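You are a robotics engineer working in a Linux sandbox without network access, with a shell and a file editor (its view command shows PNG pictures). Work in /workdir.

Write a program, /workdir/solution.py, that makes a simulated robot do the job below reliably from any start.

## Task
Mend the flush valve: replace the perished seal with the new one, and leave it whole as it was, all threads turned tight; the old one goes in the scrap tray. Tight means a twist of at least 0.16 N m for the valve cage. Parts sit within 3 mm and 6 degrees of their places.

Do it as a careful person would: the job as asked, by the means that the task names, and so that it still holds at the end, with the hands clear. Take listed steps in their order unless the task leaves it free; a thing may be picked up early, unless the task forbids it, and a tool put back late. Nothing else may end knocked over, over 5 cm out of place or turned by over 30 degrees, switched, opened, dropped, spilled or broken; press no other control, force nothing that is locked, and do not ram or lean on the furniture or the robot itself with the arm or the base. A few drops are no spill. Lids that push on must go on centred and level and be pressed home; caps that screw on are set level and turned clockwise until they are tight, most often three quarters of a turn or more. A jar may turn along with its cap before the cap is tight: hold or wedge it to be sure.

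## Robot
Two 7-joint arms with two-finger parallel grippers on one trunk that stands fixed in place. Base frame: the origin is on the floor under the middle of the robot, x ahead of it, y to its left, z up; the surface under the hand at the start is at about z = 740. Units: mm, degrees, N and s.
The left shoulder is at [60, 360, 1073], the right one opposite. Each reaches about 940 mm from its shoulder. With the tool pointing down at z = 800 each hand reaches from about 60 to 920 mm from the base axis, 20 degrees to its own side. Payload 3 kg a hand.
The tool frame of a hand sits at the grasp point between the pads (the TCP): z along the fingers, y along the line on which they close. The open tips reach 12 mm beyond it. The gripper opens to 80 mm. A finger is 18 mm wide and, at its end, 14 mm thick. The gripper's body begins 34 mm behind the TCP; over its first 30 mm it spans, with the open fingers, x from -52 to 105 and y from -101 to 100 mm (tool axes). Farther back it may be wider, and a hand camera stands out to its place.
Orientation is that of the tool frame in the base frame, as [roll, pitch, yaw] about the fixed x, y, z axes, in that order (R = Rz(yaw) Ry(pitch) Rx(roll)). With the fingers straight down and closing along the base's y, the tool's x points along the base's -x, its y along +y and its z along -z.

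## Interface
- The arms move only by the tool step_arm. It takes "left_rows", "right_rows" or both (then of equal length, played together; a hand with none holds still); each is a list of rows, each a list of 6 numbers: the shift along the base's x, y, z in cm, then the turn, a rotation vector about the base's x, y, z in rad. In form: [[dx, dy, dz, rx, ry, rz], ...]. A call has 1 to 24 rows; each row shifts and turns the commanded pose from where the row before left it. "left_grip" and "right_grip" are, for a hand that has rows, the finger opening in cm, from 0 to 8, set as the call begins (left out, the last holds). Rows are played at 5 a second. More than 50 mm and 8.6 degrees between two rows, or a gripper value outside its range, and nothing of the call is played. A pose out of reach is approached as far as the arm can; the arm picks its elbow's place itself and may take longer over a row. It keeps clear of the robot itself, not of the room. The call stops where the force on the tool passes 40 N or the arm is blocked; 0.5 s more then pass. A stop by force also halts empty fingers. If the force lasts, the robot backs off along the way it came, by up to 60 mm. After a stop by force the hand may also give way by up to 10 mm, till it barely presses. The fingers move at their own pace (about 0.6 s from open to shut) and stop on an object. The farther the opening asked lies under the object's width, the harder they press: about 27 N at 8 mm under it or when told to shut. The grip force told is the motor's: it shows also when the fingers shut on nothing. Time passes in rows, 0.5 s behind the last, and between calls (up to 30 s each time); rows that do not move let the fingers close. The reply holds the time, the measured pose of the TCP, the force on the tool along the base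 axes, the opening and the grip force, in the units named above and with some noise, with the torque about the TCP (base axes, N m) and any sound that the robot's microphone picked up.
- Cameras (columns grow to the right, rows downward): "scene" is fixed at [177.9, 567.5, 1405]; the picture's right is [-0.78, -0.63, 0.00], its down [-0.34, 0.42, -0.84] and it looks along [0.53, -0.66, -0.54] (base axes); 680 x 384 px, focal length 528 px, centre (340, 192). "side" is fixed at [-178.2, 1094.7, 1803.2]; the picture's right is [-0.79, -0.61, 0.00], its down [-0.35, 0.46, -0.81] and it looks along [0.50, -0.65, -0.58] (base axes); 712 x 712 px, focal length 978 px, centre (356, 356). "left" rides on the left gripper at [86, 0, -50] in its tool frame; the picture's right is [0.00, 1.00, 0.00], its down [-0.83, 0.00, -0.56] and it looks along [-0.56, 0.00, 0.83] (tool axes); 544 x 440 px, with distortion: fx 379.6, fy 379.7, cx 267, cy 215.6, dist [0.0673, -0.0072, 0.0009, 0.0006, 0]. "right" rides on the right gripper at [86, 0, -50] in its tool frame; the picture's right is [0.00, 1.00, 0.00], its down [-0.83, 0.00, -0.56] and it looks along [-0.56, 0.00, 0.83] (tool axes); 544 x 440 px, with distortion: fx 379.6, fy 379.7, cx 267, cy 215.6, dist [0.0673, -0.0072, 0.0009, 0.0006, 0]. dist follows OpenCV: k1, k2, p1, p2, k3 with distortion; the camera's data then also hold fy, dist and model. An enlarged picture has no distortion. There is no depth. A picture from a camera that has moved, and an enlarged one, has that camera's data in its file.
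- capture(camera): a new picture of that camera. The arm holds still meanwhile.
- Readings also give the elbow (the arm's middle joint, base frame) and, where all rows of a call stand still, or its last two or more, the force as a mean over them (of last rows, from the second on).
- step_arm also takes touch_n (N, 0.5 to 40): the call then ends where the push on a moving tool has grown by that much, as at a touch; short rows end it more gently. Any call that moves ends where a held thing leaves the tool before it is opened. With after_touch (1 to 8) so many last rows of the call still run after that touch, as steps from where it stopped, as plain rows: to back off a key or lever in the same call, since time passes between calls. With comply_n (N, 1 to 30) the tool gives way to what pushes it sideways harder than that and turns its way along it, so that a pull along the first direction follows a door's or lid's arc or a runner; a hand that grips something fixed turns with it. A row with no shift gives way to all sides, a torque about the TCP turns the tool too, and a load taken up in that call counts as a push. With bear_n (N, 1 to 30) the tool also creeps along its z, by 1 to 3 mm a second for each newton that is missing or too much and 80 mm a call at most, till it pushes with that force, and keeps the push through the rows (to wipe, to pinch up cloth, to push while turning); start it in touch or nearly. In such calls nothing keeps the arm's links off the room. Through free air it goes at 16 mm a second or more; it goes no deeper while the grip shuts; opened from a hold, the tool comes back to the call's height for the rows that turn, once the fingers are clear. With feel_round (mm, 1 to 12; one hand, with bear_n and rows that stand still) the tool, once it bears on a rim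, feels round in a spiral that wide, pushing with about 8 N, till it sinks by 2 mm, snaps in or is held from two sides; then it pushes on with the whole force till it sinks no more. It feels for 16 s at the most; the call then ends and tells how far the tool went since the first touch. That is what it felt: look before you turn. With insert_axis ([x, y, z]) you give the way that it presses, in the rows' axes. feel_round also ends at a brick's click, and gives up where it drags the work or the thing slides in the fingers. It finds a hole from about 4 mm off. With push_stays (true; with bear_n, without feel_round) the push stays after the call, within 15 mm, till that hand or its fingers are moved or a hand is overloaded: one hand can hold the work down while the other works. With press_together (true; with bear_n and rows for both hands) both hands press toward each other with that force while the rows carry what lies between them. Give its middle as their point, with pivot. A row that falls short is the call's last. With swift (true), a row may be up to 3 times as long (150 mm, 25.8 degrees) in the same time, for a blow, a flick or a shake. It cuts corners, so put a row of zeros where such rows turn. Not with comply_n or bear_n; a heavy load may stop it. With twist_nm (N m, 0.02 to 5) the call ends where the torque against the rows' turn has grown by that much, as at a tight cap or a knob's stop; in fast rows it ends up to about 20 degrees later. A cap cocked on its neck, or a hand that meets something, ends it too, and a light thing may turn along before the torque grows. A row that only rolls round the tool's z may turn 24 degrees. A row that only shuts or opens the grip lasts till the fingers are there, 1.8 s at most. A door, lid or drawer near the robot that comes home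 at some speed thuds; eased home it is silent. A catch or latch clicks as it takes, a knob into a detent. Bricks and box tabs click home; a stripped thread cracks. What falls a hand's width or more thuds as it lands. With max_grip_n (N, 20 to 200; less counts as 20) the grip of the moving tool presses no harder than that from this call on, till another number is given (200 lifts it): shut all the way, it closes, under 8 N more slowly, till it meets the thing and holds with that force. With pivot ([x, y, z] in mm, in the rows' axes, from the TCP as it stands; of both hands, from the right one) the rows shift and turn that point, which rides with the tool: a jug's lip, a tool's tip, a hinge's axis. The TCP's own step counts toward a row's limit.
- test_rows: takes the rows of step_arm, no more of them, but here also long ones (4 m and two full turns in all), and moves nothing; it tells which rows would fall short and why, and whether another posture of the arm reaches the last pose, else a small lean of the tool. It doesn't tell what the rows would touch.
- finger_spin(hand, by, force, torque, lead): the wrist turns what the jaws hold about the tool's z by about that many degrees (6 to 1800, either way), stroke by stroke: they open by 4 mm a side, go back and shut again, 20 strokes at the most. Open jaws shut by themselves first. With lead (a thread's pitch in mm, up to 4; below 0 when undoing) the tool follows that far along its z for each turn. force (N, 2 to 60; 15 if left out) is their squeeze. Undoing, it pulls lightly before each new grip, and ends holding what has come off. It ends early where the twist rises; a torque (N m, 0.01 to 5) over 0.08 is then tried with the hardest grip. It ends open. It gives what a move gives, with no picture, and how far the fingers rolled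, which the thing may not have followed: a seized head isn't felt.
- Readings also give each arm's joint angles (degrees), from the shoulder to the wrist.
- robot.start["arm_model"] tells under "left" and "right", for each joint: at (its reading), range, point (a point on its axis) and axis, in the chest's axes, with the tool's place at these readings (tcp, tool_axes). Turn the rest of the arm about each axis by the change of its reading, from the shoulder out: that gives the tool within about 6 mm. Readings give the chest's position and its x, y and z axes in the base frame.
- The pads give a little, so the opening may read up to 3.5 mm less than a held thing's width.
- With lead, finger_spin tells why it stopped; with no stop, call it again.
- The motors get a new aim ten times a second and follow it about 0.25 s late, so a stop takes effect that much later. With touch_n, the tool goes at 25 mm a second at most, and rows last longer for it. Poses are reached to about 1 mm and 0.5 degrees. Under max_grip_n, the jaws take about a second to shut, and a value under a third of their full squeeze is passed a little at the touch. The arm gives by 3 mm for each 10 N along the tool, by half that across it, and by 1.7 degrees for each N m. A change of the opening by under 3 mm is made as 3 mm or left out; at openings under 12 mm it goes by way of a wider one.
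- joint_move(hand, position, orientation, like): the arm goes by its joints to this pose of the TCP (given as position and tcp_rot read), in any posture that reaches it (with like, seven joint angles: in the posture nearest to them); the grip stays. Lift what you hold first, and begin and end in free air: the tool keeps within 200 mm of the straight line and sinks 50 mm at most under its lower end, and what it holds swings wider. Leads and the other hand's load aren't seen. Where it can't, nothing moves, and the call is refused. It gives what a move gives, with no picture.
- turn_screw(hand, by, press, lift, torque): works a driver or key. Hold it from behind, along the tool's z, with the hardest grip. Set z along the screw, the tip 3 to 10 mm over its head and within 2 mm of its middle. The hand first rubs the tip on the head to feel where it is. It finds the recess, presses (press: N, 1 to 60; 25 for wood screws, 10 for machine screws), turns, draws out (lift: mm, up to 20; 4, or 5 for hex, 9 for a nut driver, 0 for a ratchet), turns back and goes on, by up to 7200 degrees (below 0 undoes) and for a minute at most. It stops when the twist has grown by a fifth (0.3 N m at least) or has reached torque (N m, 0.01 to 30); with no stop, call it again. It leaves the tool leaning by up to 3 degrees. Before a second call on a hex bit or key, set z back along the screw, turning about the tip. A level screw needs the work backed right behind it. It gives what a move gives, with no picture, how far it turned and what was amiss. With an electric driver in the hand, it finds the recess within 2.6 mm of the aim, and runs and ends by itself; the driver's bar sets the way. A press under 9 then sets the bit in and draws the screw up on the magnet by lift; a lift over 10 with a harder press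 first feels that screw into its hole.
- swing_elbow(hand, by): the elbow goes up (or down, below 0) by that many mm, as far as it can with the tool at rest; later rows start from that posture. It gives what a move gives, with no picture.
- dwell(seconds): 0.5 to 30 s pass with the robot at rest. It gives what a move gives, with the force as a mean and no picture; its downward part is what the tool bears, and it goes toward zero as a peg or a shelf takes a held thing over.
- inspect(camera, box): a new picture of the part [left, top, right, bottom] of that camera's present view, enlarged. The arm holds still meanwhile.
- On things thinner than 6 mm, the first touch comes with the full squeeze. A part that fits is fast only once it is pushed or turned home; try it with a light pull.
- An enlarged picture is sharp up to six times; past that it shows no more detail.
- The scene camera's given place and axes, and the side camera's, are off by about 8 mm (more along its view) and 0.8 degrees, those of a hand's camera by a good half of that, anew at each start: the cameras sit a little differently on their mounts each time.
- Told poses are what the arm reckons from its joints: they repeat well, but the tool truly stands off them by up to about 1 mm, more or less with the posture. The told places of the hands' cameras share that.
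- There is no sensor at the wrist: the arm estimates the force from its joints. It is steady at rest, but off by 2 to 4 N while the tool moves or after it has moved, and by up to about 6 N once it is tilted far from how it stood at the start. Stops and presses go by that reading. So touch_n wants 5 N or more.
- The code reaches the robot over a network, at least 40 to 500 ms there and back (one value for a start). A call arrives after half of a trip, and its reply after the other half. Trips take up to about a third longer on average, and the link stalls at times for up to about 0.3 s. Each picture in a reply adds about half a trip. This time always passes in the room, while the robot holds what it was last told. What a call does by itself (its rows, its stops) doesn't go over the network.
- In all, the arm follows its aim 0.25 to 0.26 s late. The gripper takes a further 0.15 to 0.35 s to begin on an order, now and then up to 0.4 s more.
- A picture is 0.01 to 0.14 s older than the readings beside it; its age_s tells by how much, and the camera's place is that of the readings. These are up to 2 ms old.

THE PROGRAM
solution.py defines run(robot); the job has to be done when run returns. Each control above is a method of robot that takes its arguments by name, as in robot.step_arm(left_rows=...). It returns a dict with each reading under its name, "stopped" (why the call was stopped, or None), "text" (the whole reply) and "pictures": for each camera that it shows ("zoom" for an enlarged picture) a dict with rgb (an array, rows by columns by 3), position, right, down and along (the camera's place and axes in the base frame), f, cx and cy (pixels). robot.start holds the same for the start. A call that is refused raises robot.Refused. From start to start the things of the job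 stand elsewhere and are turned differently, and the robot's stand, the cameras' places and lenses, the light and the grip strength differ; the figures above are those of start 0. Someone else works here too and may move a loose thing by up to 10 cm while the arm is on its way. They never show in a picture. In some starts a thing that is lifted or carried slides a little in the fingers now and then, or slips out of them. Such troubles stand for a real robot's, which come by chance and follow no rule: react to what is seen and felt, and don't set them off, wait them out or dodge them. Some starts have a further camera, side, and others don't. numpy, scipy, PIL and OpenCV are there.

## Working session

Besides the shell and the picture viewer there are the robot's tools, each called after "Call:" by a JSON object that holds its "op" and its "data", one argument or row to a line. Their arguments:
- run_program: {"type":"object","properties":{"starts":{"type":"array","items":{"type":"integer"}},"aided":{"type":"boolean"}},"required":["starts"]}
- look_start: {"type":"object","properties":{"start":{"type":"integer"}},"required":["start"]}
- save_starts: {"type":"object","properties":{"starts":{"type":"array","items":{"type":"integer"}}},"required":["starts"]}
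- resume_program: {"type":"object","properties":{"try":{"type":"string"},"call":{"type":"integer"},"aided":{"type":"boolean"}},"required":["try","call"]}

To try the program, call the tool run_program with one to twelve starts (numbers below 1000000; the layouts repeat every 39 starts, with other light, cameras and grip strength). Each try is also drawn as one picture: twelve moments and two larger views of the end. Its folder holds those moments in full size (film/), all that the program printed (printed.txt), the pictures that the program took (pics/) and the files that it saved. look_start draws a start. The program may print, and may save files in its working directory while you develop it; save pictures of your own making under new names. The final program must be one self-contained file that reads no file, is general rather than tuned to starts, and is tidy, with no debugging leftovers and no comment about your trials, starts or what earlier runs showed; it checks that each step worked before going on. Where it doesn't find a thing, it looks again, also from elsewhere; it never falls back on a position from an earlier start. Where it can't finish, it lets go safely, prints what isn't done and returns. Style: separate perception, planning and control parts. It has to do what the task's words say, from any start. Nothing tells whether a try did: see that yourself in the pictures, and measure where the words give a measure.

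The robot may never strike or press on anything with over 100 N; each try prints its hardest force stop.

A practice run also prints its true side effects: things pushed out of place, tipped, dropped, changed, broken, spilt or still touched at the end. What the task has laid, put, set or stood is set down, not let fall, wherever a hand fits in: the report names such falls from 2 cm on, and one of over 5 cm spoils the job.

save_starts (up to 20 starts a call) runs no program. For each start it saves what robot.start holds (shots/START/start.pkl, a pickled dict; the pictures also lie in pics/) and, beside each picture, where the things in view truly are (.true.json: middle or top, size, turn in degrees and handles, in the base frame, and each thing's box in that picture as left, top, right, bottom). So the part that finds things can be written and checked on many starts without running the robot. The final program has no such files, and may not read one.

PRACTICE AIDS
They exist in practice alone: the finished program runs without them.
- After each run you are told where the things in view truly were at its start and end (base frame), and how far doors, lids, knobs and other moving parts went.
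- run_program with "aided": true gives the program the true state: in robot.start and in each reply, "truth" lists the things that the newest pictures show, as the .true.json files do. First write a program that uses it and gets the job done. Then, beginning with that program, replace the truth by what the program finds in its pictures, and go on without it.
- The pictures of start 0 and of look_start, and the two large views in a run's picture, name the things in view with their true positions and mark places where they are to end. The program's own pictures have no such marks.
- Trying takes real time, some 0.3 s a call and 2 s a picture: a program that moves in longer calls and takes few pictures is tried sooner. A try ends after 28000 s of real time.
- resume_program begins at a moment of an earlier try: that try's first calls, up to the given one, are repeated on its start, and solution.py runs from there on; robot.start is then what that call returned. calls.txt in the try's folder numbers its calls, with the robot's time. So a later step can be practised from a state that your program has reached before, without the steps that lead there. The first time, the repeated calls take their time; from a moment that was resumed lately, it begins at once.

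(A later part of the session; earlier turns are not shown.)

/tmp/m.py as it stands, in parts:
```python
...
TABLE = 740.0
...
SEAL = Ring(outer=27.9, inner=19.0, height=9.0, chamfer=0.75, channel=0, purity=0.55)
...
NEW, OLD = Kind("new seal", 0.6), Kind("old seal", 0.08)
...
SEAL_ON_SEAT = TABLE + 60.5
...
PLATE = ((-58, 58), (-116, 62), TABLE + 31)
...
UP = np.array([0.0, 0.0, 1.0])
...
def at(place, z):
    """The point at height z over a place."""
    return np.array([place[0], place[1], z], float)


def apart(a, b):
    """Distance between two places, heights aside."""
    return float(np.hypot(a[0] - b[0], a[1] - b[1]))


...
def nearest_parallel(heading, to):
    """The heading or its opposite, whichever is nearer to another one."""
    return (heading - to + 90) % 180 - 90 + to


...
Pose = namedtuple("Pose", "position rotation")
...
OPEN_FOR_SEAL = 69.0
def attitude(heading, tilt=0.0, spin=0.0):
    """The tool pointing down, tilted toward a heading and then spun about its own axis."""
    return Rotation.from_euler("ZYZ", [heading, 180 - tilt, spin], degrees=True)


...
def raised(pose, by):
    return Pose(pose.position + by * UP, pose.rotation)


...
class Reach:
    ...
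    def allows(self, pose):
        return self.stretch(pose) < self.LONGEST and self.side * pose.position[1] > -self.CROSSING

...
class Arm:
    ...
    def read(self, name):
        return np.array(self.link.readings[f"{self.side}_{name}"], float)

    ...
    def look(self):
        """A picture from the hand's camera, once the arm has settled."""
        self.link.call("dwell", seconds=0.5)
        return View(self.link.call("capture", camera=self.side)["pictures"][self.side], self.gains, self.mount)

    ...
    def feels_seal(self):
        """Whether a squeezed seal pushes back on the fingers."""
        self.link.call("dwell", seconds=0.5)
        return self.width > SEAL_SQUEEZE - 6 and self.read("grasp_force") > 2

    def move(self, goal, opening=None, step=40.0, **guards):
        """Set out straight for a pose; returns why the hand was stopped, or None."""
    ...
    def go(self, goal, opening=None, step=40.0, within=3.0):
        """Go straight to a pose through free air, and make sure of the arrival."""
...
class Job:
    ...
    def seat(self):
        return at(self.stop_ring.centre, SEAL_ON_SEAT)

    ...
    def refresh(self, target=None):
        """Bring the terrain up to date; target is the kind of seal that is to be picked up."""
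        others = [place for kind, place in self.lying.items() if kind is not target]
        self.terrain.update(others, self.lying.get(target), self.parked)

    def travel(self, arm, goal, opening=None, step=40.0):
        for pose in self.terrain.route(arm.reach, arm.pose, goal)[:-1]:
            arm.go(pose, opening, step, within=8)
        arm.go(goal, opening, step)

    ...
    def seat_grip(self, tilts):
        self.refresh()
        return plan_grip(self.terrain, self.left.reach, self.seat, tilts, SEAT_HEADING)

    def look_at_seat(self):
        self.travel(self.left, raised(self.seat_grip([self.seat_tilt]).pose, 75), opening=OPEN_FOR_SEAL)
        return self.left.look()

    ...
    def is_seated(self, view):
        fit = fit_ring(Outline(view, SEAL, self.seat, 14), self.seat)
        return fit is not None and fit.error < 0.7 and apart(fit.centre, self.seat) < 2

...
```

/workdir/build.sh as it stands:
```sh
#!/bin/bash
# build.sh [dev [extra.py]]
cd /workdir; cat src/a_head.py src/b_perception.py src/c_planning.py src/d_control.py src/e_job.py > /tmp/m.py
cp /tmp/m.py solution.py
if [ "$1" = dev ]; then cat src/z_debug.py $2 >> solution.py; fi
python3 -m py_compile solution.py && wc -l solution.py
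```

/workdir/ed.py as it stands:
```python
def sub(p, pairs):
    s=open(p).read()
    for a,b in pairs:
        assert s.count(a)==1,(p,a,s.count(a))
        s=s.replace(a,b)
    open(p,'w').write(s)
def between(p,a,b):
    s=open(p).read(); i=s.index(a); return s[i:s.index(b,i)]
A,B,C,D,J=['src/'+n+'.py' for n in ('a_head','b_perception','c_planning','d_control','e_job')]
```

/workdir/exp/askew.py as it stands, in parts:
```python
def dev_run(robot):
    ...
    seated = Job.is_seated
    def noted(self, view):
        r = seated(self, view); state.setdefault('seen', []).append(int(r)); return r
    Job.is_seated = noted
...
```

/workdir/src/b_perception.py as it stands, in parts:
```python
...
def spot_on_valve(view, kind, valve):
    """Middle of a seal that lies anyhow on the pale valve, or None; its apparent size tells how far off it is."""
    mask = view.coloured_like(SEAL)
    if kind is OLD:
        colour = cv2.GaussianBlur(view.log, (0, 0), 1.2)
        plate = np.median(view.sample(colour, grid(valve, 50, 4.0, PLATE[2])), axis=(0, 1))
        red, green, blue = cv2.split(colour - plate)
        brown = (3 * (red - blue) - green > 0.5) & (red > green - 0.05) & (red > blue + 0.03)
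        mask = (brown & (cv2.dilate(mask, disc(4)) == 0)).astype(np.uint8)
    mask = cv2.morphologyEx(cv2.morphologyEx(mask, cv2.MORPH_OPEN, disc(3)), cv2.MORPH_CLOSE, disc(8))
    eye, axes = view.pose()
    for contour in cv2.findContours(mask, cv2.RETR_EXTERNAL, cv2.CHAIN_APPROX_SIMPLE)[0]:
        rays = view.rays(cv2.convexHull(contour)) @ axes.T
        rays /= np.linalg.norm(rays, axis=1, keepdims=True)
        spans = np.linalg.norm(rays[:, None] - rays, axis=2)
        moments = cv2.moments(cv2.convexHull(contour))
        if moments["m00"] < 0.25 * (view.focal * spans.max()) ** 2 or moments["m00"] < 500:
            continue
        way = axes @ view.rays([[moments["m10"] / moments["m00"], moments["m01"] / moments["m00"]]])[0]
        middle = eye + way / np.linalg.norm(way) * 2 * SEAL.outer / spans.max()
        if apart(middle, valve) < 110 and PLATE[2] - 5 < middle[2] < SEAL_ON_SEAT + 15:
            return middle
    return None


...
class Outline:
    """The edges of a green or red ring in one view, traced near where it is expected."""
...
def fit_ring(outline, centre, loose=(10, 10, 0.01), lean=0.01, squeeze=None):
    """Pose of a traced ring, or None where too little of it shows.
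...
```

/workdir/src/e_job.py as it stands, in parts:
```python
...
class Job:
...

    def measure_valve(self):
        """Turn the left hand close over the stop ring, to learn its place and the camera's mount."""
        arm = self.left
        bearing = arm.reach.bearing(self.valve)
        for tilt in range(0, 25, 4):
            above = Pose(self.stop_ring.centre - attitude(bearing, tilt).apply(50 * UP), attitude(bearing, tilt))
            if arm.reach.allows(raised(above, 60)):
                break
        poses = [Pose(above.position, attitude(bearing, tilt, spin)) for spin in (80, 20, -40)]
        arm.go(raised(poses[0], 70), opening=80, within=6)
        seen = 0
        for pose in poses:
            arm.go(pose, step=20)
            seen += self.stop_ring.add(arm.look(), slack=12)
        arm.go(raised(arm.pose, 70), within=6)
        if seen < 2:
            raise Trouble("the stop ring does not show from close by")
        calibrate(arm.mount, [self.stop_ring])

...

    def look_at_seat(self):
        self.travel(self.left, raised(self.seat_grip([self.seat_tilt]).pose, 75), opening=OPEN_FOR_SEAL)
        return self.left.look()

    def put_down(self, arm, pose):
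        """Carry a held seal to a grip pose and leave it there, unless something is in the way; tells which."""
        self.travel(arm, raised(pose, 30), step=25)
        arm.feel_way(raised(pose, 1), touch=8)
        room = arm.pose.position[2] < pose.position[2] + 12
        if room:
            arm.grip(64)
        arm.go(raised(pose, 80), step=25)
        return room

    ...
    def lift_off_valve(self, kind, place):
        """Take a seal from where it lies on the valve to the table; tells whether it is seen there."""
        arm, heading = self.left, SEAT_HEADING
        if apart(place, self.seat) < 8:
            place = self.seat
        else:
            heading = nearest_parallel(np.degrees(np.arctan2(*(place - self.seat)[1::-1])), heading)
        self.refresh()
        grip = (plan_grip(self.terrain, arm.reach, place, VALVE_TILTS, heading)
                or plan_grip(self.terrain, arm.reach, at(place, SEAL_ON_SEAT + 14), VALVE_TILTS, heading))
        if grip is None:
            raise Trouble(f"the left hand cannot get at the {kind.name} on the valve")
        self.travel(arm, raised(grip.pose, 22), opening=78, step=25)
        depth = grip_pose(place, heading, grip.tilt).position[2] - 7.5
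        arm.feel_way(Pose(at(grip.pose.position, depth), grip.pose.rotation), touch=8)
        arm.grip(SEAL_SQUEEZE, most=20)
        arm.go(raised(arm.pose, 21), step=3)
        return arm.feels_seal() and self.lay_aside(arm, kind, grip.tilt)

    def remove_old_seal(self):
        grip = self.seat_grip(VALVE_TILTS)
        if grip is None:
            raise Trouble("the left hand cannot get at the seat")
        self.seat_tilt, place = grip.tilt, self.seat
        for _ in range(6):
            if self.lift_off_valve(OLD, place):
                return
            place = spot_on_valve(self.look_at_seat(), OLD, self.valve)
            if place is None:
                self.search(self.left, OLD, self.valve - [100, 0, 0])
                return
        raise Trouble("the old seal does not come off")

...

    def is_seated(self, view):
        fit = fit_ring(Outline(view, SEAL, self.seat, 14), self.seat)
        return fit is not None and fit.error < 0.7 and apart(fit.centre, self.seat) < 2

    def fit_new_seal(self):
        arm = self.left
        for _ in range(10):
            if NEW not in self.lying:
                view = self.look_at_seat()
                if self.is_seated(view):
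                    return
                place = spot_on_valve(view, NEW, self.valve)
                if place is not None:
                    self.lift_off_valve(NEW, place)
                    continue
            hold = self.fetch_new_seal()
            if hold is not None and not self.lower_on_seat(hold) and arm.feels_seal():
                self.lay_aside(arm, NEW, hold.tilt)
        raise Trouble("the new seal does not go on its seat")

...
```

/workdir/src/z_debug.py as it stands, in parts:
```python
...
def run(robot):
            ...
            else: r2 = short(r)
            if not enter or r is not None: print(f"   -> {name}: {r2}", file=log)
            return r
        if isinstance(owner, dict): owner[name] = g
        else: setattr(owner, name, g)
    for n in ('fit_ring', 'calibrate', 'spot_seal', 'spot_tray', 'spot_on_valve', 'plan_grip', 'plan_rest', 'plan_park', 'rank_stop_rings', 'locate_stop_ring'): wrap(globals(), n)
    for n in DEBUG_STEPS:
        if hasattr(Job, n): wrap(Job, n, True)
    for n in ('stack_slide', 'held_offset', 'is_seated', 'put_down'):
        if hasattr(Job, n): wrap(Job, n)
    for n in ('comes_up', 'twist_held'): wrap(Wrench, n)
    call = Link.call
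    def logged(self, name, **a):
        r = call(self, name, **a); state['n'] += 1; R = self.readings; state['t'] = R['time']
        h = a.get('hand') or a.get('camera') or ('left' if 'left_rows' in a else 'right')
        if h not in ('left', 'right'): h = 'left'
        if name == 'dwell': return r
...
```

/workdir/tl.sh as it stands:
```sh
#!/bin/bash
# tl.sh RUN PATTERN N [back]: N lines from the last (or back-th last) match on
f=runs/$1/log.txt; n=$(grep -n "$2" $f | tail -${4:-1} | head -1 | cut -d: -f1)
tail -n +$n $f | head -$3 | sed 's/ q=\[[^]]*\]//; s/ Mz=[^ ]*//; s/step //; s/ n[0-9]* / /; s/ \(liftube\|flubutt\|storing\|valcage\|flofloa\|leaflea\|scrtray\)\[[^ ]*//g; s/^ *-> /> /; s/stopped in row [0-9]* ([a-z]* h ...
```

```bash
cd /workdir && echo 212; ./tl.sh 032_start212 "is_seated" 26 2; echo 214;  ./tl.sh 032_start214 "is_seated" 16;
```

```text
212
> is_seated: False
> spot_on_valve: [767.46  16.55 798.22]
== lift_off_valve (call 200, t=355.7)
> plan_grip: G[767.46  16.55 806.42]h-61t0
[201] 358.1 l g78.0 p=[767.7,16.5,869.6] h=-60.8 tl=0.1 F=[-0.5,-0.6,-1.2] w=78.4/0.1  
[202] 359.4 l g78.0 p=[767.8,16.2,829.2] h=-60.8 tl=0.0 F=[-0.4,-0.3,0.1] w=78.4/0.0  
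[203] 361.8 l p=[767.7,16.0,798.4] h=-60.8 tl=0.1 F=[-1.7,-0.2,-0.1] w=78.4/0.0  
[204] 363.6 l g37.0 p=[767.8,16.1,798.1] h=-61.4 tl=0.1 F=[-1.6,-0.3,0.3] w=64.3/18.8  
[205] 366.7 l p=[767.2,16.3,819.4] h=-61.0 tl=0.3 F=[-1.5,-1.2,0.2] w=37.4/0.2 the held thing left the tool; the commanded pose is now the measured one newseal[
> lift_off_valve: False
> plan_grip: G[759.93  29.49 808.7 ]h-55t0
[207] 369.9 l g69.0 p=[767.4,16.3,869.8] h=-60.9 tl=0.4 F=[-2.2,0.3,0.7] w=69.4/0.1  newseal[783,17,793]y-84t48
[208] 371.1 l g69.0 p=[759.7,29.6,883.4] h=-55.2 tl=0.4 F=[-0.3,-0.4,-0.3] w=69.4/0.0  
[210] 372.5 capt l p=[759.7,29.5,883.1] h=-55.2 tl=0.3 F=[-0.2,-0.3,-0.6] w=69.4/0.1  
> fit_ring: F[757.96  30.61 800.5 ]lean0.0e8.18
> is_seated: False
> spot_on_valve: None
== fetch_new_seal (call 210, t=372.5)
== stand_astride (call 210, t=372.5)
== search (call 210, t=372.5)
[211] 374.8 l p=[759.6,29.6,1040.4] h=-55.2 tl=0.3 F=[1.2,0.1,-0.7] w=69.4/0.1  
[212] 377.0 l p=[544.2,130.6,1060.4] h=-25.6 tl=9.9 F=[0.2,0.3,-1.1] w=69.4/0.1 
[214] 378.3 capt l p=[544.2,130.4,1060.0] h=-25.7 tl=10.0 F=[-0.2,0.3,-1.6] w=69.4/0.0 
> spot_seal: None
[215] 380.9 l p=[686.4,272.2,1060.4] h=-8.0 tl=10.1 F=[-1.0,-0.4,0.0] w=69.4/0.1 
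[217] 382.3 capt l p=[686.2,272.4,1060.2] h=-8.0 tl=10.0 F=[-0.4,0.3,-0.4] w=69.4/0.0 
214
> is_seated: False
> spot_on_valve: None
== fetch_new_seal (call 436, t=682.3)
== stand_astride (call 436, t=682.3)
== search (call 436, t=682.3)
[437] 684.4 l p=[609.4,80.4,1040.1] h=-57.2 tl=0.3 F=[0.0,0.2,0.1] w=68.6/0.1 
[438] 686.4 l p=[396.1,184.0,1059.3] h=-27.5 tl=9.6 F=[-0.1,1.2,-0.7] w=68.6/0.1  
[440] 687.6 capt l p=[396.5,183.8,1059.6] h=-27.7 tl=9.9 F=[-0.1,0.8,-0.2] w=68.6/0.0 
> spot_seal: None
[441] 690.2 l p=[535.1,319.0,1060.2] h=-4.9 tl=10.1 F=[-0.9,0.2,-0.2] w=68.6/0.0 
[443] 691.5 capt l p=[534.7,318.8,1060.5] h=-5.0 tl=10.0 F=[-0.5,-0.3,-0.8] w=68.6/0.1 
> spot_seal: None
[444] 694.6 l p=[684.6,167.7,1059.3] h=-67.9 tl=10.2 F=[-1.2,0.2,-0.2] w=68.6/0.0  
[446] 695.8 capt l p=[684.2,168.1,1059.6] h=-68.0 tl=10.3 F=[-1.4,-0.2,-0.2] w=68.6/0.0  
> spot_seal: None
[447] 699.0 l p=[410.7,16.8,1060.5] h=-44.3 tl=9.9 F=[-0.9,0.5,0.4] w=68.6/0.1  
```

```bash
cd /workdir && cat > atcall.py <<'EOF'
import sys,re,glob,cv2,numpy as np
def pic(run,call):
    caps=[int(x) for x in re.findall(r'^\[(\d+)\] \S+ capt',open(f'runs/{run}/log.txt').read(),re.M)]
    return [f for f in sorted(glob.glob(f'runs/{run}/pics/*.png')) if '/000_' not in f][caps.index(call)]
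if __name__=='__main__':
    im=[cv2.resize(cv2.imread(pic(a.split(':')[0],int(a.split(':')[1])))[::-1,::-1],None,fx=.62,fy=.62,interpolation=cv2.INTER_AREA) for a in sys.argv[1:]]
    while len(im)%3: im.append(im[0]*0)
    cv2.imwrite('/tmp/a.png',np.vstack([np.hstack(im[i:i+3]) for i in range(0,len(im),3)]))
EOF
python3 atcall.py 032_start198:199 032_start212:210 032_start202:274 032_start214:436 032_start212:200 032_start225:125; grep -o "newseal\[[^ ]*" runs/032_start198/log.txt | tail -3;  grep -o "newseal\[[^ ]*" runs/032_start214/log.txt | tail -3; grep -o "newseal\[[^ ]*" runs/032_start202/log.txt | tail -3; for s in 214 199 202 212 198; do echo -n "$s: "; awk '/newseal\[/{match($0,/newseal\[[^ ]*/); s=substr($0,RSTART+7,RLENGTH-7)} /is_seated: False/{printf "%s ", s} /-> lift_off_valve/{printf "%s; ", substr($3,1,1)}' runs/032_start$s/log.txt; echo; done
```

```text
newseal[628,10,793]y9t49
newseal[628,10,793]y9t48
newseal[627,9,794]y12t48
newseal[658,70,810]y-75t0
newseal[658,70,806]y-75t0
newseal[685,55,762]y-14t43
newseal[773,-60,807]y76t0
newseal[777,-57,799]y84t35
newseal[780,-54,794]y92t49
214: T; [607,71,803]y-104t21 T; T; [598,94,800]y-47t31 T; T; [618,89,802]y-68t26 T; T; [579,83,793]y-25t46 T; T; [685,55,762]y-14t43 
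199: T; [663,133,804]y-166t11 T; T; [668,118,801]y-178t27 T; T; [649,123,802]y164t27 T; T; [692,127,792]y-103t45 T; T; [637,167,789]y20t33 T; T; [669,172,789]y20t32 T; T; 
202: T; [757,-76,804]y80t13 T; T; [751,-54,800]y71t30 T; T; [780,-54,794]y92t49 
212: T; [763,33,804]y-72t11 T; T; [768,16,801]y-75t28 F; [783,17,793]y-84t48 
198: T; [612,32,804]y-9t8 T; T; [629,9,793]y-2t46 
```

View /tmp/a.png

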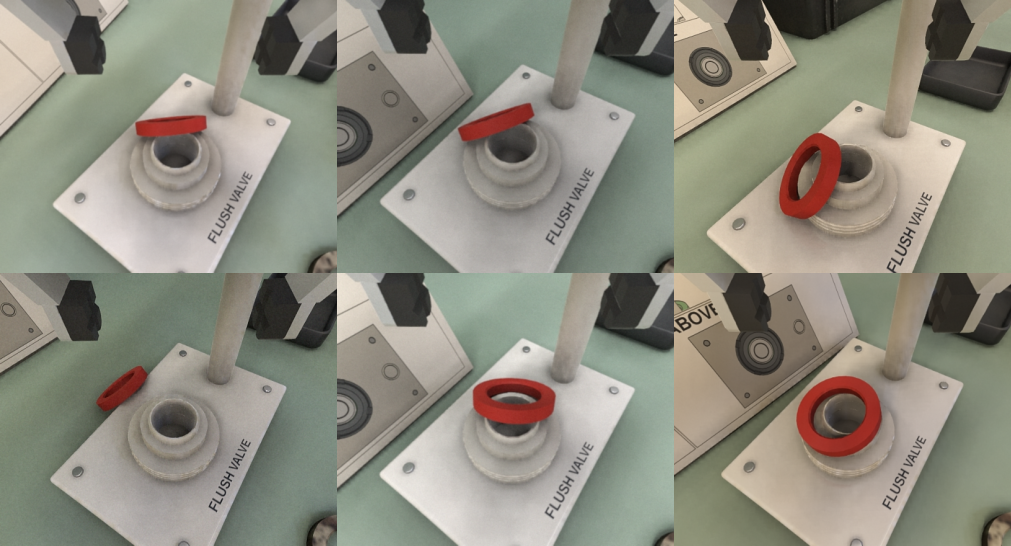

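```bash
cd /workdir && export OMP_NUM_THREADS=1 OPENBLAS_NUM_THREADS=1; python3 - <<'EOF'
from ed import *
sub(B,[("if apart(middle, valve) < 110 and PLATE[2] - 5 < middle[2] < SEAL_ON_SEAT + 15:","if apart(middle, valve) < 130 and TABLE + 14 < middle[2] < SEAL_ON_SEAT + 15:"),
('"""Middle of a seal that lies anyhow on the pale valve, or None; its apparent size tells how far off it is."""','"""Middle of a seal that lies or leans on the pale valve, or None; its apparent size tells how far off it is."""')])
sub(J,[(between(J,'    def measure_valve','        arm.go(raised(poses[0], 70)'),'''    def poses_over_valve(self):
        """Poses from which the left hand sees the valve close by, from three sides."""
        reach = self.left.reach
        bearing = reach.bearing(self.valve)
        for tilt in range(0, 25, 4):
            above = Pose(self.stop_ring.centre - attitude(bearing, tilt).apply(50 * UP), attitude(bearing, tilt))
            if reach.allows(raised(above, 60)):
                break
        return [Pose(above.position, attitude(bearing, tilt, spin)) for spin in (80, 20, -40)]

    def measure_valve(self):
        """Turn the left hand close over the stop ring, to learn its place and the camera's mount."""
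        arm, poses = self.left, self.poses_over_valve()
'''),
(between(J,'    def look_at_seat','    def put_down'),'''    def find_on_valve(self, kind):
        """The place of a seal that lies anyhow on the open valve, or None."""
        self.refresh()
        places = []
        for pose in self.poses_over_valve():
            self.travel(self.left, pose, opening=80)
            places.append(spot_on_valve(self.left.look(), kind, self.valve))
        places = [place for place in places if place is not None]
        return np.median(places, axis=0) if places else None

'''),
('''            heading = nearest_parallel(np.degrees(np.arctan2(*(place - self.seat)[1::-1])), heading)
''','''            heading = nearest_parallel(np.degrees(np.arctan2(*(place - self.seat)[1::-1])), heading)
        if apart(place, self.seat) < 40:
            place = at(place, SEAL_ON_SEAT)  # any lower, the fingers would close on the thread
'''),
('''        arm.go(raised(arm.pose, 21), step=3)
        return arm.feels_seal() and''','''        free = raised(arm.pose, 21)
        for _ in range(3):
            if not arm.move(free, step=3):
                break
        return arm.feels_seal() and'''),
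('place = spot_on_valve(self.look_at_seat(), OLD, self.valve)','place = self.find_on_valve(OLD)'),
('''    def is_seated(self, view):
        fit = fit_ring(Outline(view, SEAL, self.seat, 14), self.seat)
''','''    def is_seated(self):
        """Whether the new seal is seen to lie flat and centred on its seat."""
        self.travel(self.left, raised(self.seat_grip([self.seat_tilt]).pose, 75), opening=OPEN_FOR_SEAL)
        fit = fit_ring(Outline(self.left.look(), SEAL, self.seat, 14), self.seat)
'''),
('''                view = self.look_at_seat()
                if self.is_seated(view):
                    return
                place = spot_on_valve(view, NEW, self.valve)
''','''                if self.is_seated():
                    return
                place = self.find_on_valve(NEW)
''')])
for f in ('exp/askew.py',):
    s=open(f).read().replace("def noted(self, view):\n        r = seated(self, view)","def noted(self):\n        r = seated(self)"); open(f,'w').write(s)
s=open('src/z_debug.py').read().replace("'is_seated', 'put_down'","'is_seated', 'put_down', 'find_on_valve'"); open('src/z_debug.py','w').write(s)
EOF
./build.sh dev; python3 mock.py 0 7 askew:new:800:12:0 | cut -c1-200;  python3 mock.py 12 askew:old:805:0:14 | cut -c1-200; python3 mock.py 23 drop:new:815 | cut -c1-200; ./build.sh dev exp/askew.py
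```

```text
1557 solution.py
0 OK 248c 404s  new fell 25@111; event askew:new:800:12:0@111; left HITS cyl[ 0.  0. 32.]@130
7 OK 247c 402s  new fell 23@111; event askew:new:800:12:0@111; left HITS cyl[ 0.  0. 32.]@130
12 OK 219c 377s  event askew:old:805:0:14@87; left HITS cyl[-0. 14. 62.]@87
23 OK 242c 396s  new fell 71@112; event drop:new:815@112
1585 solution.py
```

Call:
{"op": "run_program", "data": {
  "starts": [214,202,212,225,198,216],
  "aided": true
}}

```text
start 214: the program ran to its end; ended at 997 s after 642 calls; force stops 0; side effects: fv tube is still touched; picture: runs/033_start214/film.png
truly, at the start (base frame, mm): new seal middle [600.0, 292.0, 744.0], turned -99.0 degrees; lift tube middle [610.0, 80.0, 856.0], turned -90.0 degrees; stop ring middle [610.0, 80.0, 874.0], turned -90.0 degrees; flush button middle [610.0, 80.0, 916.0], turned -90.0 degrees; valve cage middle [610.0, 80.0, 819.0], turned -90.0 degrees; perished seal middle [610.0, 80.0, 800.0], turned -90.0 degrees; scrap tray top [585.0, -190.0, 744.0], turned -90.0 degrees; scrap tray middle [585.0, -190.0, 752.0], turned -90.0 degrees; tool box lid middle [954.0, -370.0, 907.0], turned to -0.0 degrees (shut 0.0, open 105.0); leaflet middle [919.0, 183.0, 873.0], turned -93.0 degrees
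truly, at the end (base frame, mm): new seal middle [465.0, 200.0, 744.0], turned 126.0 degrees; lift tube middle [460.0, -190.0, 836.0], turned -107.0 degrees; stop ring middle [460.0, -190.0, 842.0], turned 99.0 degrees; flush button middle [461.0, -190.0, 896.0], turned -107.0 degrees; valve cage middle [460.0, -190.0, 787.0], turned 102.0 degrees; perished seal middle [465.0, 79.0, 744.0], turned -67.0 degrees; scrap tray top [585.0, -190.0, 744.0], turned -90.0 degrees; scrap tray middle [585.0, -190.0, 752.0], turned -90.0 degrees; leaflet middle [919.0, 183.0, 873.0], turned -93.0 degrees
truly, parts that move: tool box lid turns from 0 (shut) to 105 (open) degrees: -0 at the start, -0 to -0 on the way, -0 at the end
(-5, -5) [0, 1]; (10, 0) [0, 1]; (0, 16) [0, 1]; (20, -20) [0, 1]; (-35, 35) [0, 1]; (0, -40) [0, 0, 1];

start 202: the program ran to its end; ended at 469 s after 330 calls; force stops 1, the hardest at 40 N; side effects: fv tube is still touched; picture: runs/033_start202/film.png
truly, at the start (base frame, mm): new seal middle [770.0, 97.0, 744.0], turned 94.0 degrees; lift tube middle [760.0, -70.0, 856.0], turned -90.0 degrees; stop ring middle [760.0, -70.0, 874.0], turned -90.0 degrees; flush button middle [760.0, -70.0, 916.0], turned -90.0 degrees; valve cage middle [760.0, -70.0, 819.0], turned -90.0 degrees; perished seal middle [760.0, -70.0, 800.0], turned -90.0 degrees; scrap tray top [735.0, -340.0, 744.0], turned -90.0 degrees; scrap tray middle [735.0, -340.0, 752.0], turned -90.0 degrees
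truly, at the end (base frame, mm): new seal middle [774.0, -56.0, 800.0], turned 79.0 degrees; lift tube middle [610.0, -340.0, 832.0], turned -105.0 degrees; stop ring middle [610.0, -339.0, 842.0], turned 101.0 degrees; flush button middle [610.0, -339.0, 892.0], turned -105.0 degrees; valve cage middle [610.0, -339.0, 787.0], turned 103.0 degrees; perished seal middle [615.0, -70.0, 744.0], turned -80.0 degrees; scrap tray top [735.0, -340.0, 744.0], turned -90.0 degrees; scrap tray middle [735.0, -340.0, 752.0], turned -90.0 degrees; leaflet middle [1047.0, -21.0, 873.0], turned -87.0 degrees
(-5, -5) [0, 0, 1]; (10, 0) [0, 1]; (0, 16) [0] the left arm falls 27 mm short of a pose

start 212: the program ran to its end; ended at 1051 s after 654 calls; force stops 0; side effects: fv tube is still touched; picture: runs/033_start212/film.png
truly, at the start (base frame, mm): new seal middle [632.0, 304.0, 744.0], turned -66.0 degrees; lift tube middle [760.0, 30.0, 856.0], turned -90.0 degrees; stop ring middle [760.0, 30.0, 874.0], turned -90.0 degrees; flush button middle [760.0, 30.0, 916.0], turned -90.0 degrees; valve cage middle [760.0, 30.0, 819.0], turned -90.0 degrees; perished seal middle [760.0, 30.0, 800.0], turned -90.0 degrees; scrap tray top [735.0, -240.0, 744.0], turned -90.0 degrees
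truly, at the end (base frame, mm): new seal middle [545.0, 210.0, 744.0], turned -47.0 degrees; lift tube middle [610.0, -239.0, 837.0], turned -105.0 degrees; stop ring middle [610.0, -240.0, 842.0], turned 98.0 degrees; flush button middle [610.0, -240.0, 897.0], turned -105.0 degrees; valve cage middle [610.0, -240.0, 787.0], turned 98.0 degrees; perished seal middle [615.0, 29.0, 744.0], turned -71.0 degrees; scrap tray top [735.0, -240.0, 744.0], turned -90.0 degrees; scrap tray middle [735.0, -240.0, 752.0], turned -90.0 degrees; leaflet middle [947.0, 182.0, 873.0], turned -90.0 degrees
(0, 5) [0, 1]; (-10, 0) [0, 1]; (0, -16) [0, 1]; (-20, 20) [0, 0, 1]; (45, 0) [0, 1]; (30, 30) [0, 1];

start 225: the program ran to its end; ended at 627 s after 385 calls; force stops 1, the hardest at 40 N; side effects: fv seal is still touched; fv tube is still touched; picture: runs/033_start225/film.png
truly, at the start (base frame, mm): new seal middle [785.0, 290.0, 744.0], turned -176.0 degrees; lift tube middle [810.0, 130.0, 856.0], turned -90.0 degrees; stop ring middle [810.0, 130.0, 874.0], turned -90.0 degrees; flush button middle [810.0, 130.0, 916.0], turned -90.0 degrees; valve cage middle [810.0, 130.0, 819.0], turned -90.0 degrees; perished seal middle [810.0, 130.0, 800.0], turned -90.0 degrees; scrap tray top [785.0, -140.0, 744.0], turned -90.0 degrees
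truly, at the end (base frame, mm): new seal middle [832.0, 126.0, 812.0], turned 45.0 degrees; lift tube middle [660.0, -139.0, 837.0], turned -105.0 degrees; stop ring middle [660.0, -139.0, 842.0], turned 97.0 degrees; flush button middle [660.0, -140.0, 897.0], turned -105.0 degrees; valve cage middle [660.0, -139.0, 787.0], turned 101.0 degrees; perished seal middle [664.0, 129.0, 744.0], turned -68.0 degrees; scrap tray top [785.0, -140.0, 744.0], turned -90.0 degrees; leaflet middle [1006.0, 186.0, 873.0], turned -98.0 degrees; scrap tray middle [785.0, -140.0, 752.0], turned -90.0 degrees
(0, 5) [0, 1]; (-10, 0) [0, 1]; (0, -16) [0, 1]; ^^^^^^^
  File "solution.py", line 780, in go
    raise Trouble(f"the {self.side} arm falls {miss:.0f} mm short of a pose")
<run_path>.Trouble: the left arm falls 6 mm short of a pose

During handling of the above exception, another exception occurred:

Traceback (most recent call last):
  File "solution.py", line 1555, in run
    try: (globals().get('dev_run') or _run)(robot)
         ~~~~~~~~~~~~~~~~~~~~~~~~~~~~~~~~~~^^^^^^^
  File "solution.py", line 1581, in dev_run
    except Trouble as e: print(b, state['seen'], e); return
                                  ~~~~~^^^^^^^^
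KeyError: 'seen'

start 198: the program ran to its end; ended at 807 s after 565 calls; force stops 0; side effects: fv tube is still touched; picture: runs/033_start198/film.png
truly, at the start (base frame, mm): new seal middle [600.0, 275.0, 744.0], turned 3.0 degrees; lift tube middle [610.0, 30.0, 856.0], turned -90.0 degrees; stop ring middle [610.0, 30.0, 874.0], turned -90.0 degrees; flush button middle [610.0, 30.0, 916.0], turned -90.0 degrees; valve cage middle [610.0, 30.0, 819.0], turned -90.0 degrees; perished seal middle [610.0, 30.0, 800.0], turned -90.0 degrees; scrap tray top [585.0, -240.0, 744.0], turned -90.0 degrees; scrap tray middle [585.0, -240.0, 752.0], turned -90.0 degrees; tool box lid middle [954.0, -420.0, 907.0], turned to -0.0 degrees (shut 0.0, open 105.0)
truly, at the end (base frame, mm): new seal middle [643.0, -15.0, 798.0], turned 55.0 degrees; lift tube middle [471.0, -161.0, 837.0], turned -105.0 degrees; stop ring middle [470.0, -160.0, 842.0], turned 99.0 degrees; flush button middle [471.0, -161.0, 897.0], turned -105.0 degrees; valve cage middle [471.0, -160.0, 787.0], turned 100.0 degrees; perished seal middle [465.0, 31.0, 744.0], turned -144.0 degrees; scrap tray top [585.0, -240.0, 744.0], turned -90.0 degrees; scrap tray middle [585.0, -240.0, 752.0], turned -90.0 degrees; leaflet middle [891.0, 38.0, 873.0], turned -76.0 degrees
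truly, parts that move: tool box lid turns from 0 (shut) to 105 (open) degrees: -0 at the start, -0 to -0 on the way, -0 at the end
(0, 5) [0, 1]; (-10, 0) [0, 1]; (0, -16) [0, 1]; (-20, 20) [0, 0, 0, 0, 0, 0, 0, 0, 0] the new seal does not go on its seat

start 216: the program ran to its end; ended at 797 s after 436 calls; force stops 0; side effects: none; picture: runs/033_start216/film.png
truly, at the start (base frame, mm): new seal middle [750.0, 131.0, 744.0], turned 101.0 degrees; lift tube middle [660.0, 130.0, 856.0], turned -90.0 degrees; stop ring middle [660.0, 130.0, 874.0], turned -90.0 degrees; flush button middle [660.0, 130.0, 916.0], turned -90.0 degrees; valve cage middle [660.0, 130.0, 819.0], turned -90.0 degrees; perished seal middle [660.0, 130.0, 800.0], turned -90.0 degrees; scrap tray top [635.0, -140.0, 744.0], turned -90.0 degrees; scrap tray middle [635.0, -140.0, 752.0], turned -90.0 degrees
truly, at the end (base frame, mm): new seal middle [628.0, 383.0, 767.0], turned -142.0 degrees; lift tube middle [660.0, 130.0, 854.0], turned -89.0 degrees; float middle [661.0, 130.0, 825.0], turned -96.0 degrees; stop ring middle [661.0, 131.0, 880.0], turned 110.0 degrees; flush button middle [660.0, 130.0, 914.0], turned -89.0 degrees; valve cage middle [660.0, 130.0, 825.0], turned 111.0 degrees; perished seal middle [515.0, 130.0, 744.0], turned -66.0 degrees; scrap tray top [635.0, -140.0, 744.0], turned -90.0 degrees; leaflet middle [953.0, 150.0, 873.0], turned -88.0 degrees; scrap tray middle [635.0, -140.0, 752.0], turned -90.0 degrees
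truly, parts that move: tool box lid turns from 0 (shut) to 105 (open) degrees: -0 at the start, -0 to -0 on the way, -0 at the end
(0, 5) [1]; (-10, 0) [0, 1]; (0, -16) [0, 1]; (-20, 20) [0] neither hand finds a way to the new seal
```

```bash
cd /workdir && echo 202; ./tl.sh 033_start202 "find_on_valve" 16 | cut -c1-150; echo 225;  ./tl.sh 033_start225 "find_on_valve" 40 | grep -v "plan_grip\|fit_ring\|calibrate" | cut -c1-130 | (head -12; echo ...; tail -9); for s in 198 216; do echo -n "$s: "; awk '/newseal\[/{match($0,/newseal\[[^ ]*/); s=substr($0,RSTART+7,RLENGTH-7)} /is_seated: False/{printf "%s ", s} /-> find_on_valve/{printf "f%s%s%s%s ",$3,$4,$5,$6} /-> lift_off_valve/{printf "%s; ", substr($3,1,1)}' runs/033_start$s/log.txt | sed 's/\.[0-9]*/,/g' | cut -c150-700; echo; done
```

```text
202
> find_on_valve: [773.08 -55.67 797.82]
== lift_off_valve (call 323, t=453.6)
> plan_grip: None
> plan_grip: G[773.08 -55.67 824.31]h-50t12
[324] 456.1 l g78.0 p=[773.3,-55.6,846.5] h=-50.5 tl=11.9 F=[-1.4,0.9,-1.2] w=79.7/0.1  
[325] 459.0 l p=[772.9,-55.3,809.8] h=-49.7 tl=11.9 F=[-2.0,1.8,0.6] w=79.7/0.0 the force on the tool changed by as much as was asked; the commanded p
[326] 460.1 l p=[772.9,-55.5,809.9] h=-50.2 tl=11.9 F=[-0.2,2.1,0.0] w=79.7/0.5 the force on the tool changed by as much as was asked; the commanded p
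[327] 464.4 l g37.0 p=[760.7,-66.1,809.6] h=-51.1 tl=11.7 F=[-32.6,-6.5,6.1] w=40.5/16.0 
[328] 466.6 l p=[760.4,-66.3,809.9] h=-50.9 tl=11.4 F=[-17.4,-17.0,-20.4] w=40.1/19.1 
== lay_aside (call 329, t=467.6)
> plan_grip: G[680.11  80.25 754.31]h-49t12
> plan_rest: ([680.11  80.25 744.5 ],G[680.11  80.25 754.31]h-49t12)
[330] 468.9 l p=[773.7,-55.1,855.1] h=-49.8 tl=12.2 F=[-1.2,1.8,-0.2] w=37.6/0.0 the held thing left the tool; the commanded pose is now the measured 
225
> find_on_valve: [795.49 121.95 799.33]
== lift_off_valve (call 311, t=515.6)
[312] 518.6 l g78.0 p=[795.6,122.7,844.5] h=57.0 tl=0.2 F=[-1.5,1.5,0.3] w=79.9/0.0  
[313] 521.6 l p=[795.7,121.1,801.5] h=56.8 tl=0.2 F=[-2.0,0.1,-1.4] w=79.9/0.0  
[314] 523.5 l g37.0 p=[797.2,119.7,801.5] h=56.7 tl=0.3 F=[2.4,-3.3,-2.2] w=54.4/21.1  newseal[797,120,801]y156t30
[315] 525.7 l p=[795.9,118.9,814.6] h=56.8 tl=0.2 F=[-2.1,-1.4,2.6] w=40.0/5.5 the force on the tool passed its limit at 40 N (the
[316] 527.1 l p=[797.2,119.7,820.2] h=56.9 tl=0.3 F=[-2.3,-1.5,-1.3] w=38.9/7.1  newseal[797,120,813]y158t31
== lay_aside (call 317, t=528.4)
> plan_rest: ([665.42 250.38 744.5 ],G[665.42 250.38 752.7 ]h-50t0)
[318] 529.9 l p=[796.8,120.4,869.3] h=56.9 tl=0.1 F=[-3.8,0.5,-3.6] w=38.9/7.1  newseal[797,121,862]y158t31
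[319] 533.7 l p=[665.2,250.7,871.1] h=-50.3 tl=0.3 F=[-1.3,-0.6,-2.7] w=38.9/6.9  newseal[666,249,864]y51t31
[320] 535.3 l p=[665.5,250.2,782.7] h=-50.3 tl=0.2 F=[-1.8,0.8,0.4] w=38.9/7.2  newseal[667,248,773]y52t33
...
198: 97]y59t90 f[654,,,] F; [652,0,797]y50t90 f[653,-1,,] F; [641,-12,798]y40t90 f[642,-13,,] F; [643,-15,798]y55t90 f[644,-16,,] F; [643,-15,798]y55t90 f[644,-16,,] F; [643,-15,798]y55t90 f[644,-16,,] F; [643,-15,798]y55t90 f[644,-17,,] F; [643,-15,798]y55t90 f[644,-16,,] F; 

216: 
```

```bash
cd /workdir && echo 216; ./tl.sh 033_start216 "find_on_valve" 24 | grep -v "plan_grip" | cut -c1-140
```

```text
216
> find_on_valve: [705.35 115.06 795.97]
== lift_off_valve (call 346, t=629.5)
[347] 632.1 l g78.0 p=[705.4,114.6,869.8] h=4.4 tl=0.1 F=[1.3,-0.9,1.2] w=80.1/0.0  
[348] 633.6 l g78.0 p=[705.7,115.2,826.3] h=4.5 tl=0.1 F=[1.4,1.2,1.3] w=80.1/0.0  
[349] 636.2 l p=[705.4,115.7,797.1] h=4.0 tl=0.1 F=[1.9,-1.8,2.0] w=80.1/0.0  
[350] 638.5 l g37.0 p=[705.8,114.8,797.9] h=4.0 tl=0.1 F=[1.5,-1.0,4.0] w=39.0/8.6  newseal[702,114,797]y-94t90
[351] 641.1 l p=[705.5,115.3,817.3] h=4.0 tl=0.1 F=[-0.1,-0.8,-0.8] w=39.0/8.3  newseal[702,115,817]y-94t90
== lay_aside (call 352, t=642.5)
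> plan_rest: ([630.03 280.65 744.5 ],G[630.03 280.65 752.7 ]h-48t0)
[353] 644.4 l p=[705.7,115.2,869.8] h=4.0 tl=0.1 F=[-1.0,0.0,0.2] w=39.0/8.8  newseal[702,114,869]y-94t90
[354] 647.0 l p=[629.8,279.9,870.8] h=-47.5 tl=0.3 F=[2.0,-0.6,0.9] w=39.0/9.1  newseal[627,282,870]y-145t90
[355] 648.7 l p=[629.6,281.5,782.4] h=-48.5 tl=0.0 F=[0.9,-0.7,0.8] w=39.0/9.0  newseal[628,283,782]y-146t90
[356] 651.0 l p=[630.7,280.6,766.5] h=-48.0 tl=0.1 F=[0.4,-1.3,1.6] w=39.0/8.4 the force on the tool changed by as much as was asked; the co
[357] 652.5 l p=[630.4,281.1,765.7] h=-48.0 tl=0.1 F=[0.4,-1.1,0.7] w=40.2/7.8 the force on the tool changed by as much as was asked; the co
[358] 654.1 l p=[630.0,280.7,832.9] h=-48.0 tl=0.4 F=[0.8,-1.1,-1.1] w=39.3/8.9  newseal[628,283,834]y-145t90
> put_down: False
> plan_rest: ([515.03 250.65 744.5 ],G[515.03 250.65 752.7 ]h-44t0)
[359] 655.9 l p=[630.1,280.7,870.0] h=-48.0 tl=0.4 F=[2.7,-1.3,-0.1] w=39.3/8.4  newseal[628,282,871]y-145t90
[360] 657.8 l p=[514.2,251.1,869.9] h=-43.5 tl=0.1 F=[1.9,-2.6,-1.4] w=39.3/8.8  newseal[512,253,871]y-140t90
[361] 659.6 l p=[515.9,250.6,782.7] h=-43.5 tl=0.1 F=[0.6,-1.4,1.6] w=39.3/8.1  newseal[514,252,784]y-140t90
[362] 661.9 l p=[515.9,250.8,765.6] h=-43.5 tl=0.1 F=[1.0,-0.4,1.0] w=39.3/8.4 the force on the tool changed by as much as was asked; the co
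```

```bash
cd /workdir && ls && wc -l src/*.py && cat build.sh && cat src/a_head.py
```

```text
__pycache__
aided_body.py
atcall.py
build.sh
creep.py
creep2.py
ed.py
exp
heldfit.py
kin.py
lib0.py
lifts.py
list.py
mk.sh
ml.sh
mock.py
mont.py
moves.py
per.py
pics
pr.sh
runs
seatpics.py
shots
show.py
solution.py
src
start0
steps.sh
sweep.py
t1.py
t2.py
t3.py
tc.py
tc2.py
tc3.py
tk.py
tl.sh
tp.py
tq.py
tr.py
truth.py
   86 src/a_head.py
  355 src/b_perception.py
  237 src/c_planning.py
  271 src/d_control.py
  553 src/e_job.py
   55 src/z_debug.py
 1557 total
#!/bin/bash
# build.sh [dev [extra.py]]
cd /workdir; cat src/a_head.py src/b_perception.py src/c_planning.py src/d_control.py src/e_job.py > /tmp/m.py
cp /tmp/m.py solution.py
if [ "$1" = dev ]; then cat src/z_debug.py $2 >> solution.py; fi
python3 -m py_compile solution.py && wc -l solution.py
"""Replace the seal of a flush valve.

The left hand unscrews the cage from the side. The right hand lifts cage, float,
tube, stop ring and button off as one stack and holds it aside, while the left
hand swaps the seals. The stack goes back and is screwed tight, and the right
hand lays the old seal in the scrap tray.

Lengths are in mm and in the base frame unless said otherwise, angles in degrees.
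"""
import warnings
from collections import namedtuple
from contextlib import suppress

import cv2
import numpy as np
from scipy import ndimage
from scipy.optimize import least_squares
from scipy.spatial.transform import Rotation

# ------------------------------------------------------------------ the parts

# A ring's sizes, and the colour channel that stands above both others by at least that log ratio.
Ring = namedtuple("Ring", "outer inner height chamfer channel purity")

TABLE = 740.0
STOP_RING = Ring(outer=20.7, inner=None, height=16.0, chamfer=0.0, channel=1, purity=0.25)
SEAL = Ring(outer=27.9, inner=19.0, height=9.0, chamfer=0.75, channel=0, purity=0.55)
TRAY_SIZE = (130.0, 100.0)
TABLE_TINT = np.array([-0.07, 0.0, -0.11])  # log ratios of red, green and blue to green

# The two seals, with how much warmer in colour than its surroundings each is at least.
Kind = namedtuple("Kind", "name warmth")
NEW, OLD = Kind("new seal", 0.6), Kind("old seal", 0.08)

# Heights of the middle of a part, or of the place where it is gripped.
SEAL_ON_TABLE = TABLE + 4.5
SEAL_IN_TRAY = TABLE + 8.5
CAGE_FOOT = TABLE + 38.0  # unscrewed
SEAL_ON_SEAT = TABLE + 60.5
SEAL_ON_SPIGOT = TABLE + 67.0  # squeezed, it rests on top
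CAGE_GRIP = TABLE + 108.0
STOP_RING_HEIGHT = TABLE + 134.0
TUBE_GRIP = TABLE + 164.0
TUBE_LIFTED = TABLE + 226.5  # the hanging cage clears the seat
OVERHEAD = TABLE + 300.0

CAGE_WIDTH = 55.0
TUBE_WIDTH = 25.0
SEAL_SQUEEZE = 37.0  # holds a seal firmly enough to be felt
THREAD_PITCH = 4.0
STACK_HANG = 146.0  # from the grip on the tube down to the foot of the hanging cage

# The valve's body as (x range, y range, top) and (x, y, radius, top), from its axis.
PLATE = ((-58, 58), (-116, 62), TABLE + 31)
POSTS = ((0, 0, 34, TABLE + 47), (0, 0, 28, TABLE + 65), (0, -80, 12, TABLE + 147))

# The hand's camera in the tool frame.
CAMERA_AT = np.array([86.0, 0.0, -50.0])
CAMERA_LOOKS = np.array([-0.56, 0.0, 0.83])

UP = np.array([0.0, 0.0, 1.0])


class Trouble(Exception):
    """A step could not be done."""


def at(place, z):
    """The point at height z over a place."""
    return np.array([place[0], place[1], z], float)


def apart(a, b):
    """Distance between two places, heights aside."""
    return float(np.hypot(a[0] - b[0], a[1] - b[1]))


def heading_vector(heading):
    return np.array([np.cos(np.radians(heading)), np.sin(np.radians(heading)), 0.0])


def nearest_parallel(heading, to):
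    """The heading or its opposite, whichever is nearer to another one."""
    return (heading - to + 90) % 180 - 90 + to
```

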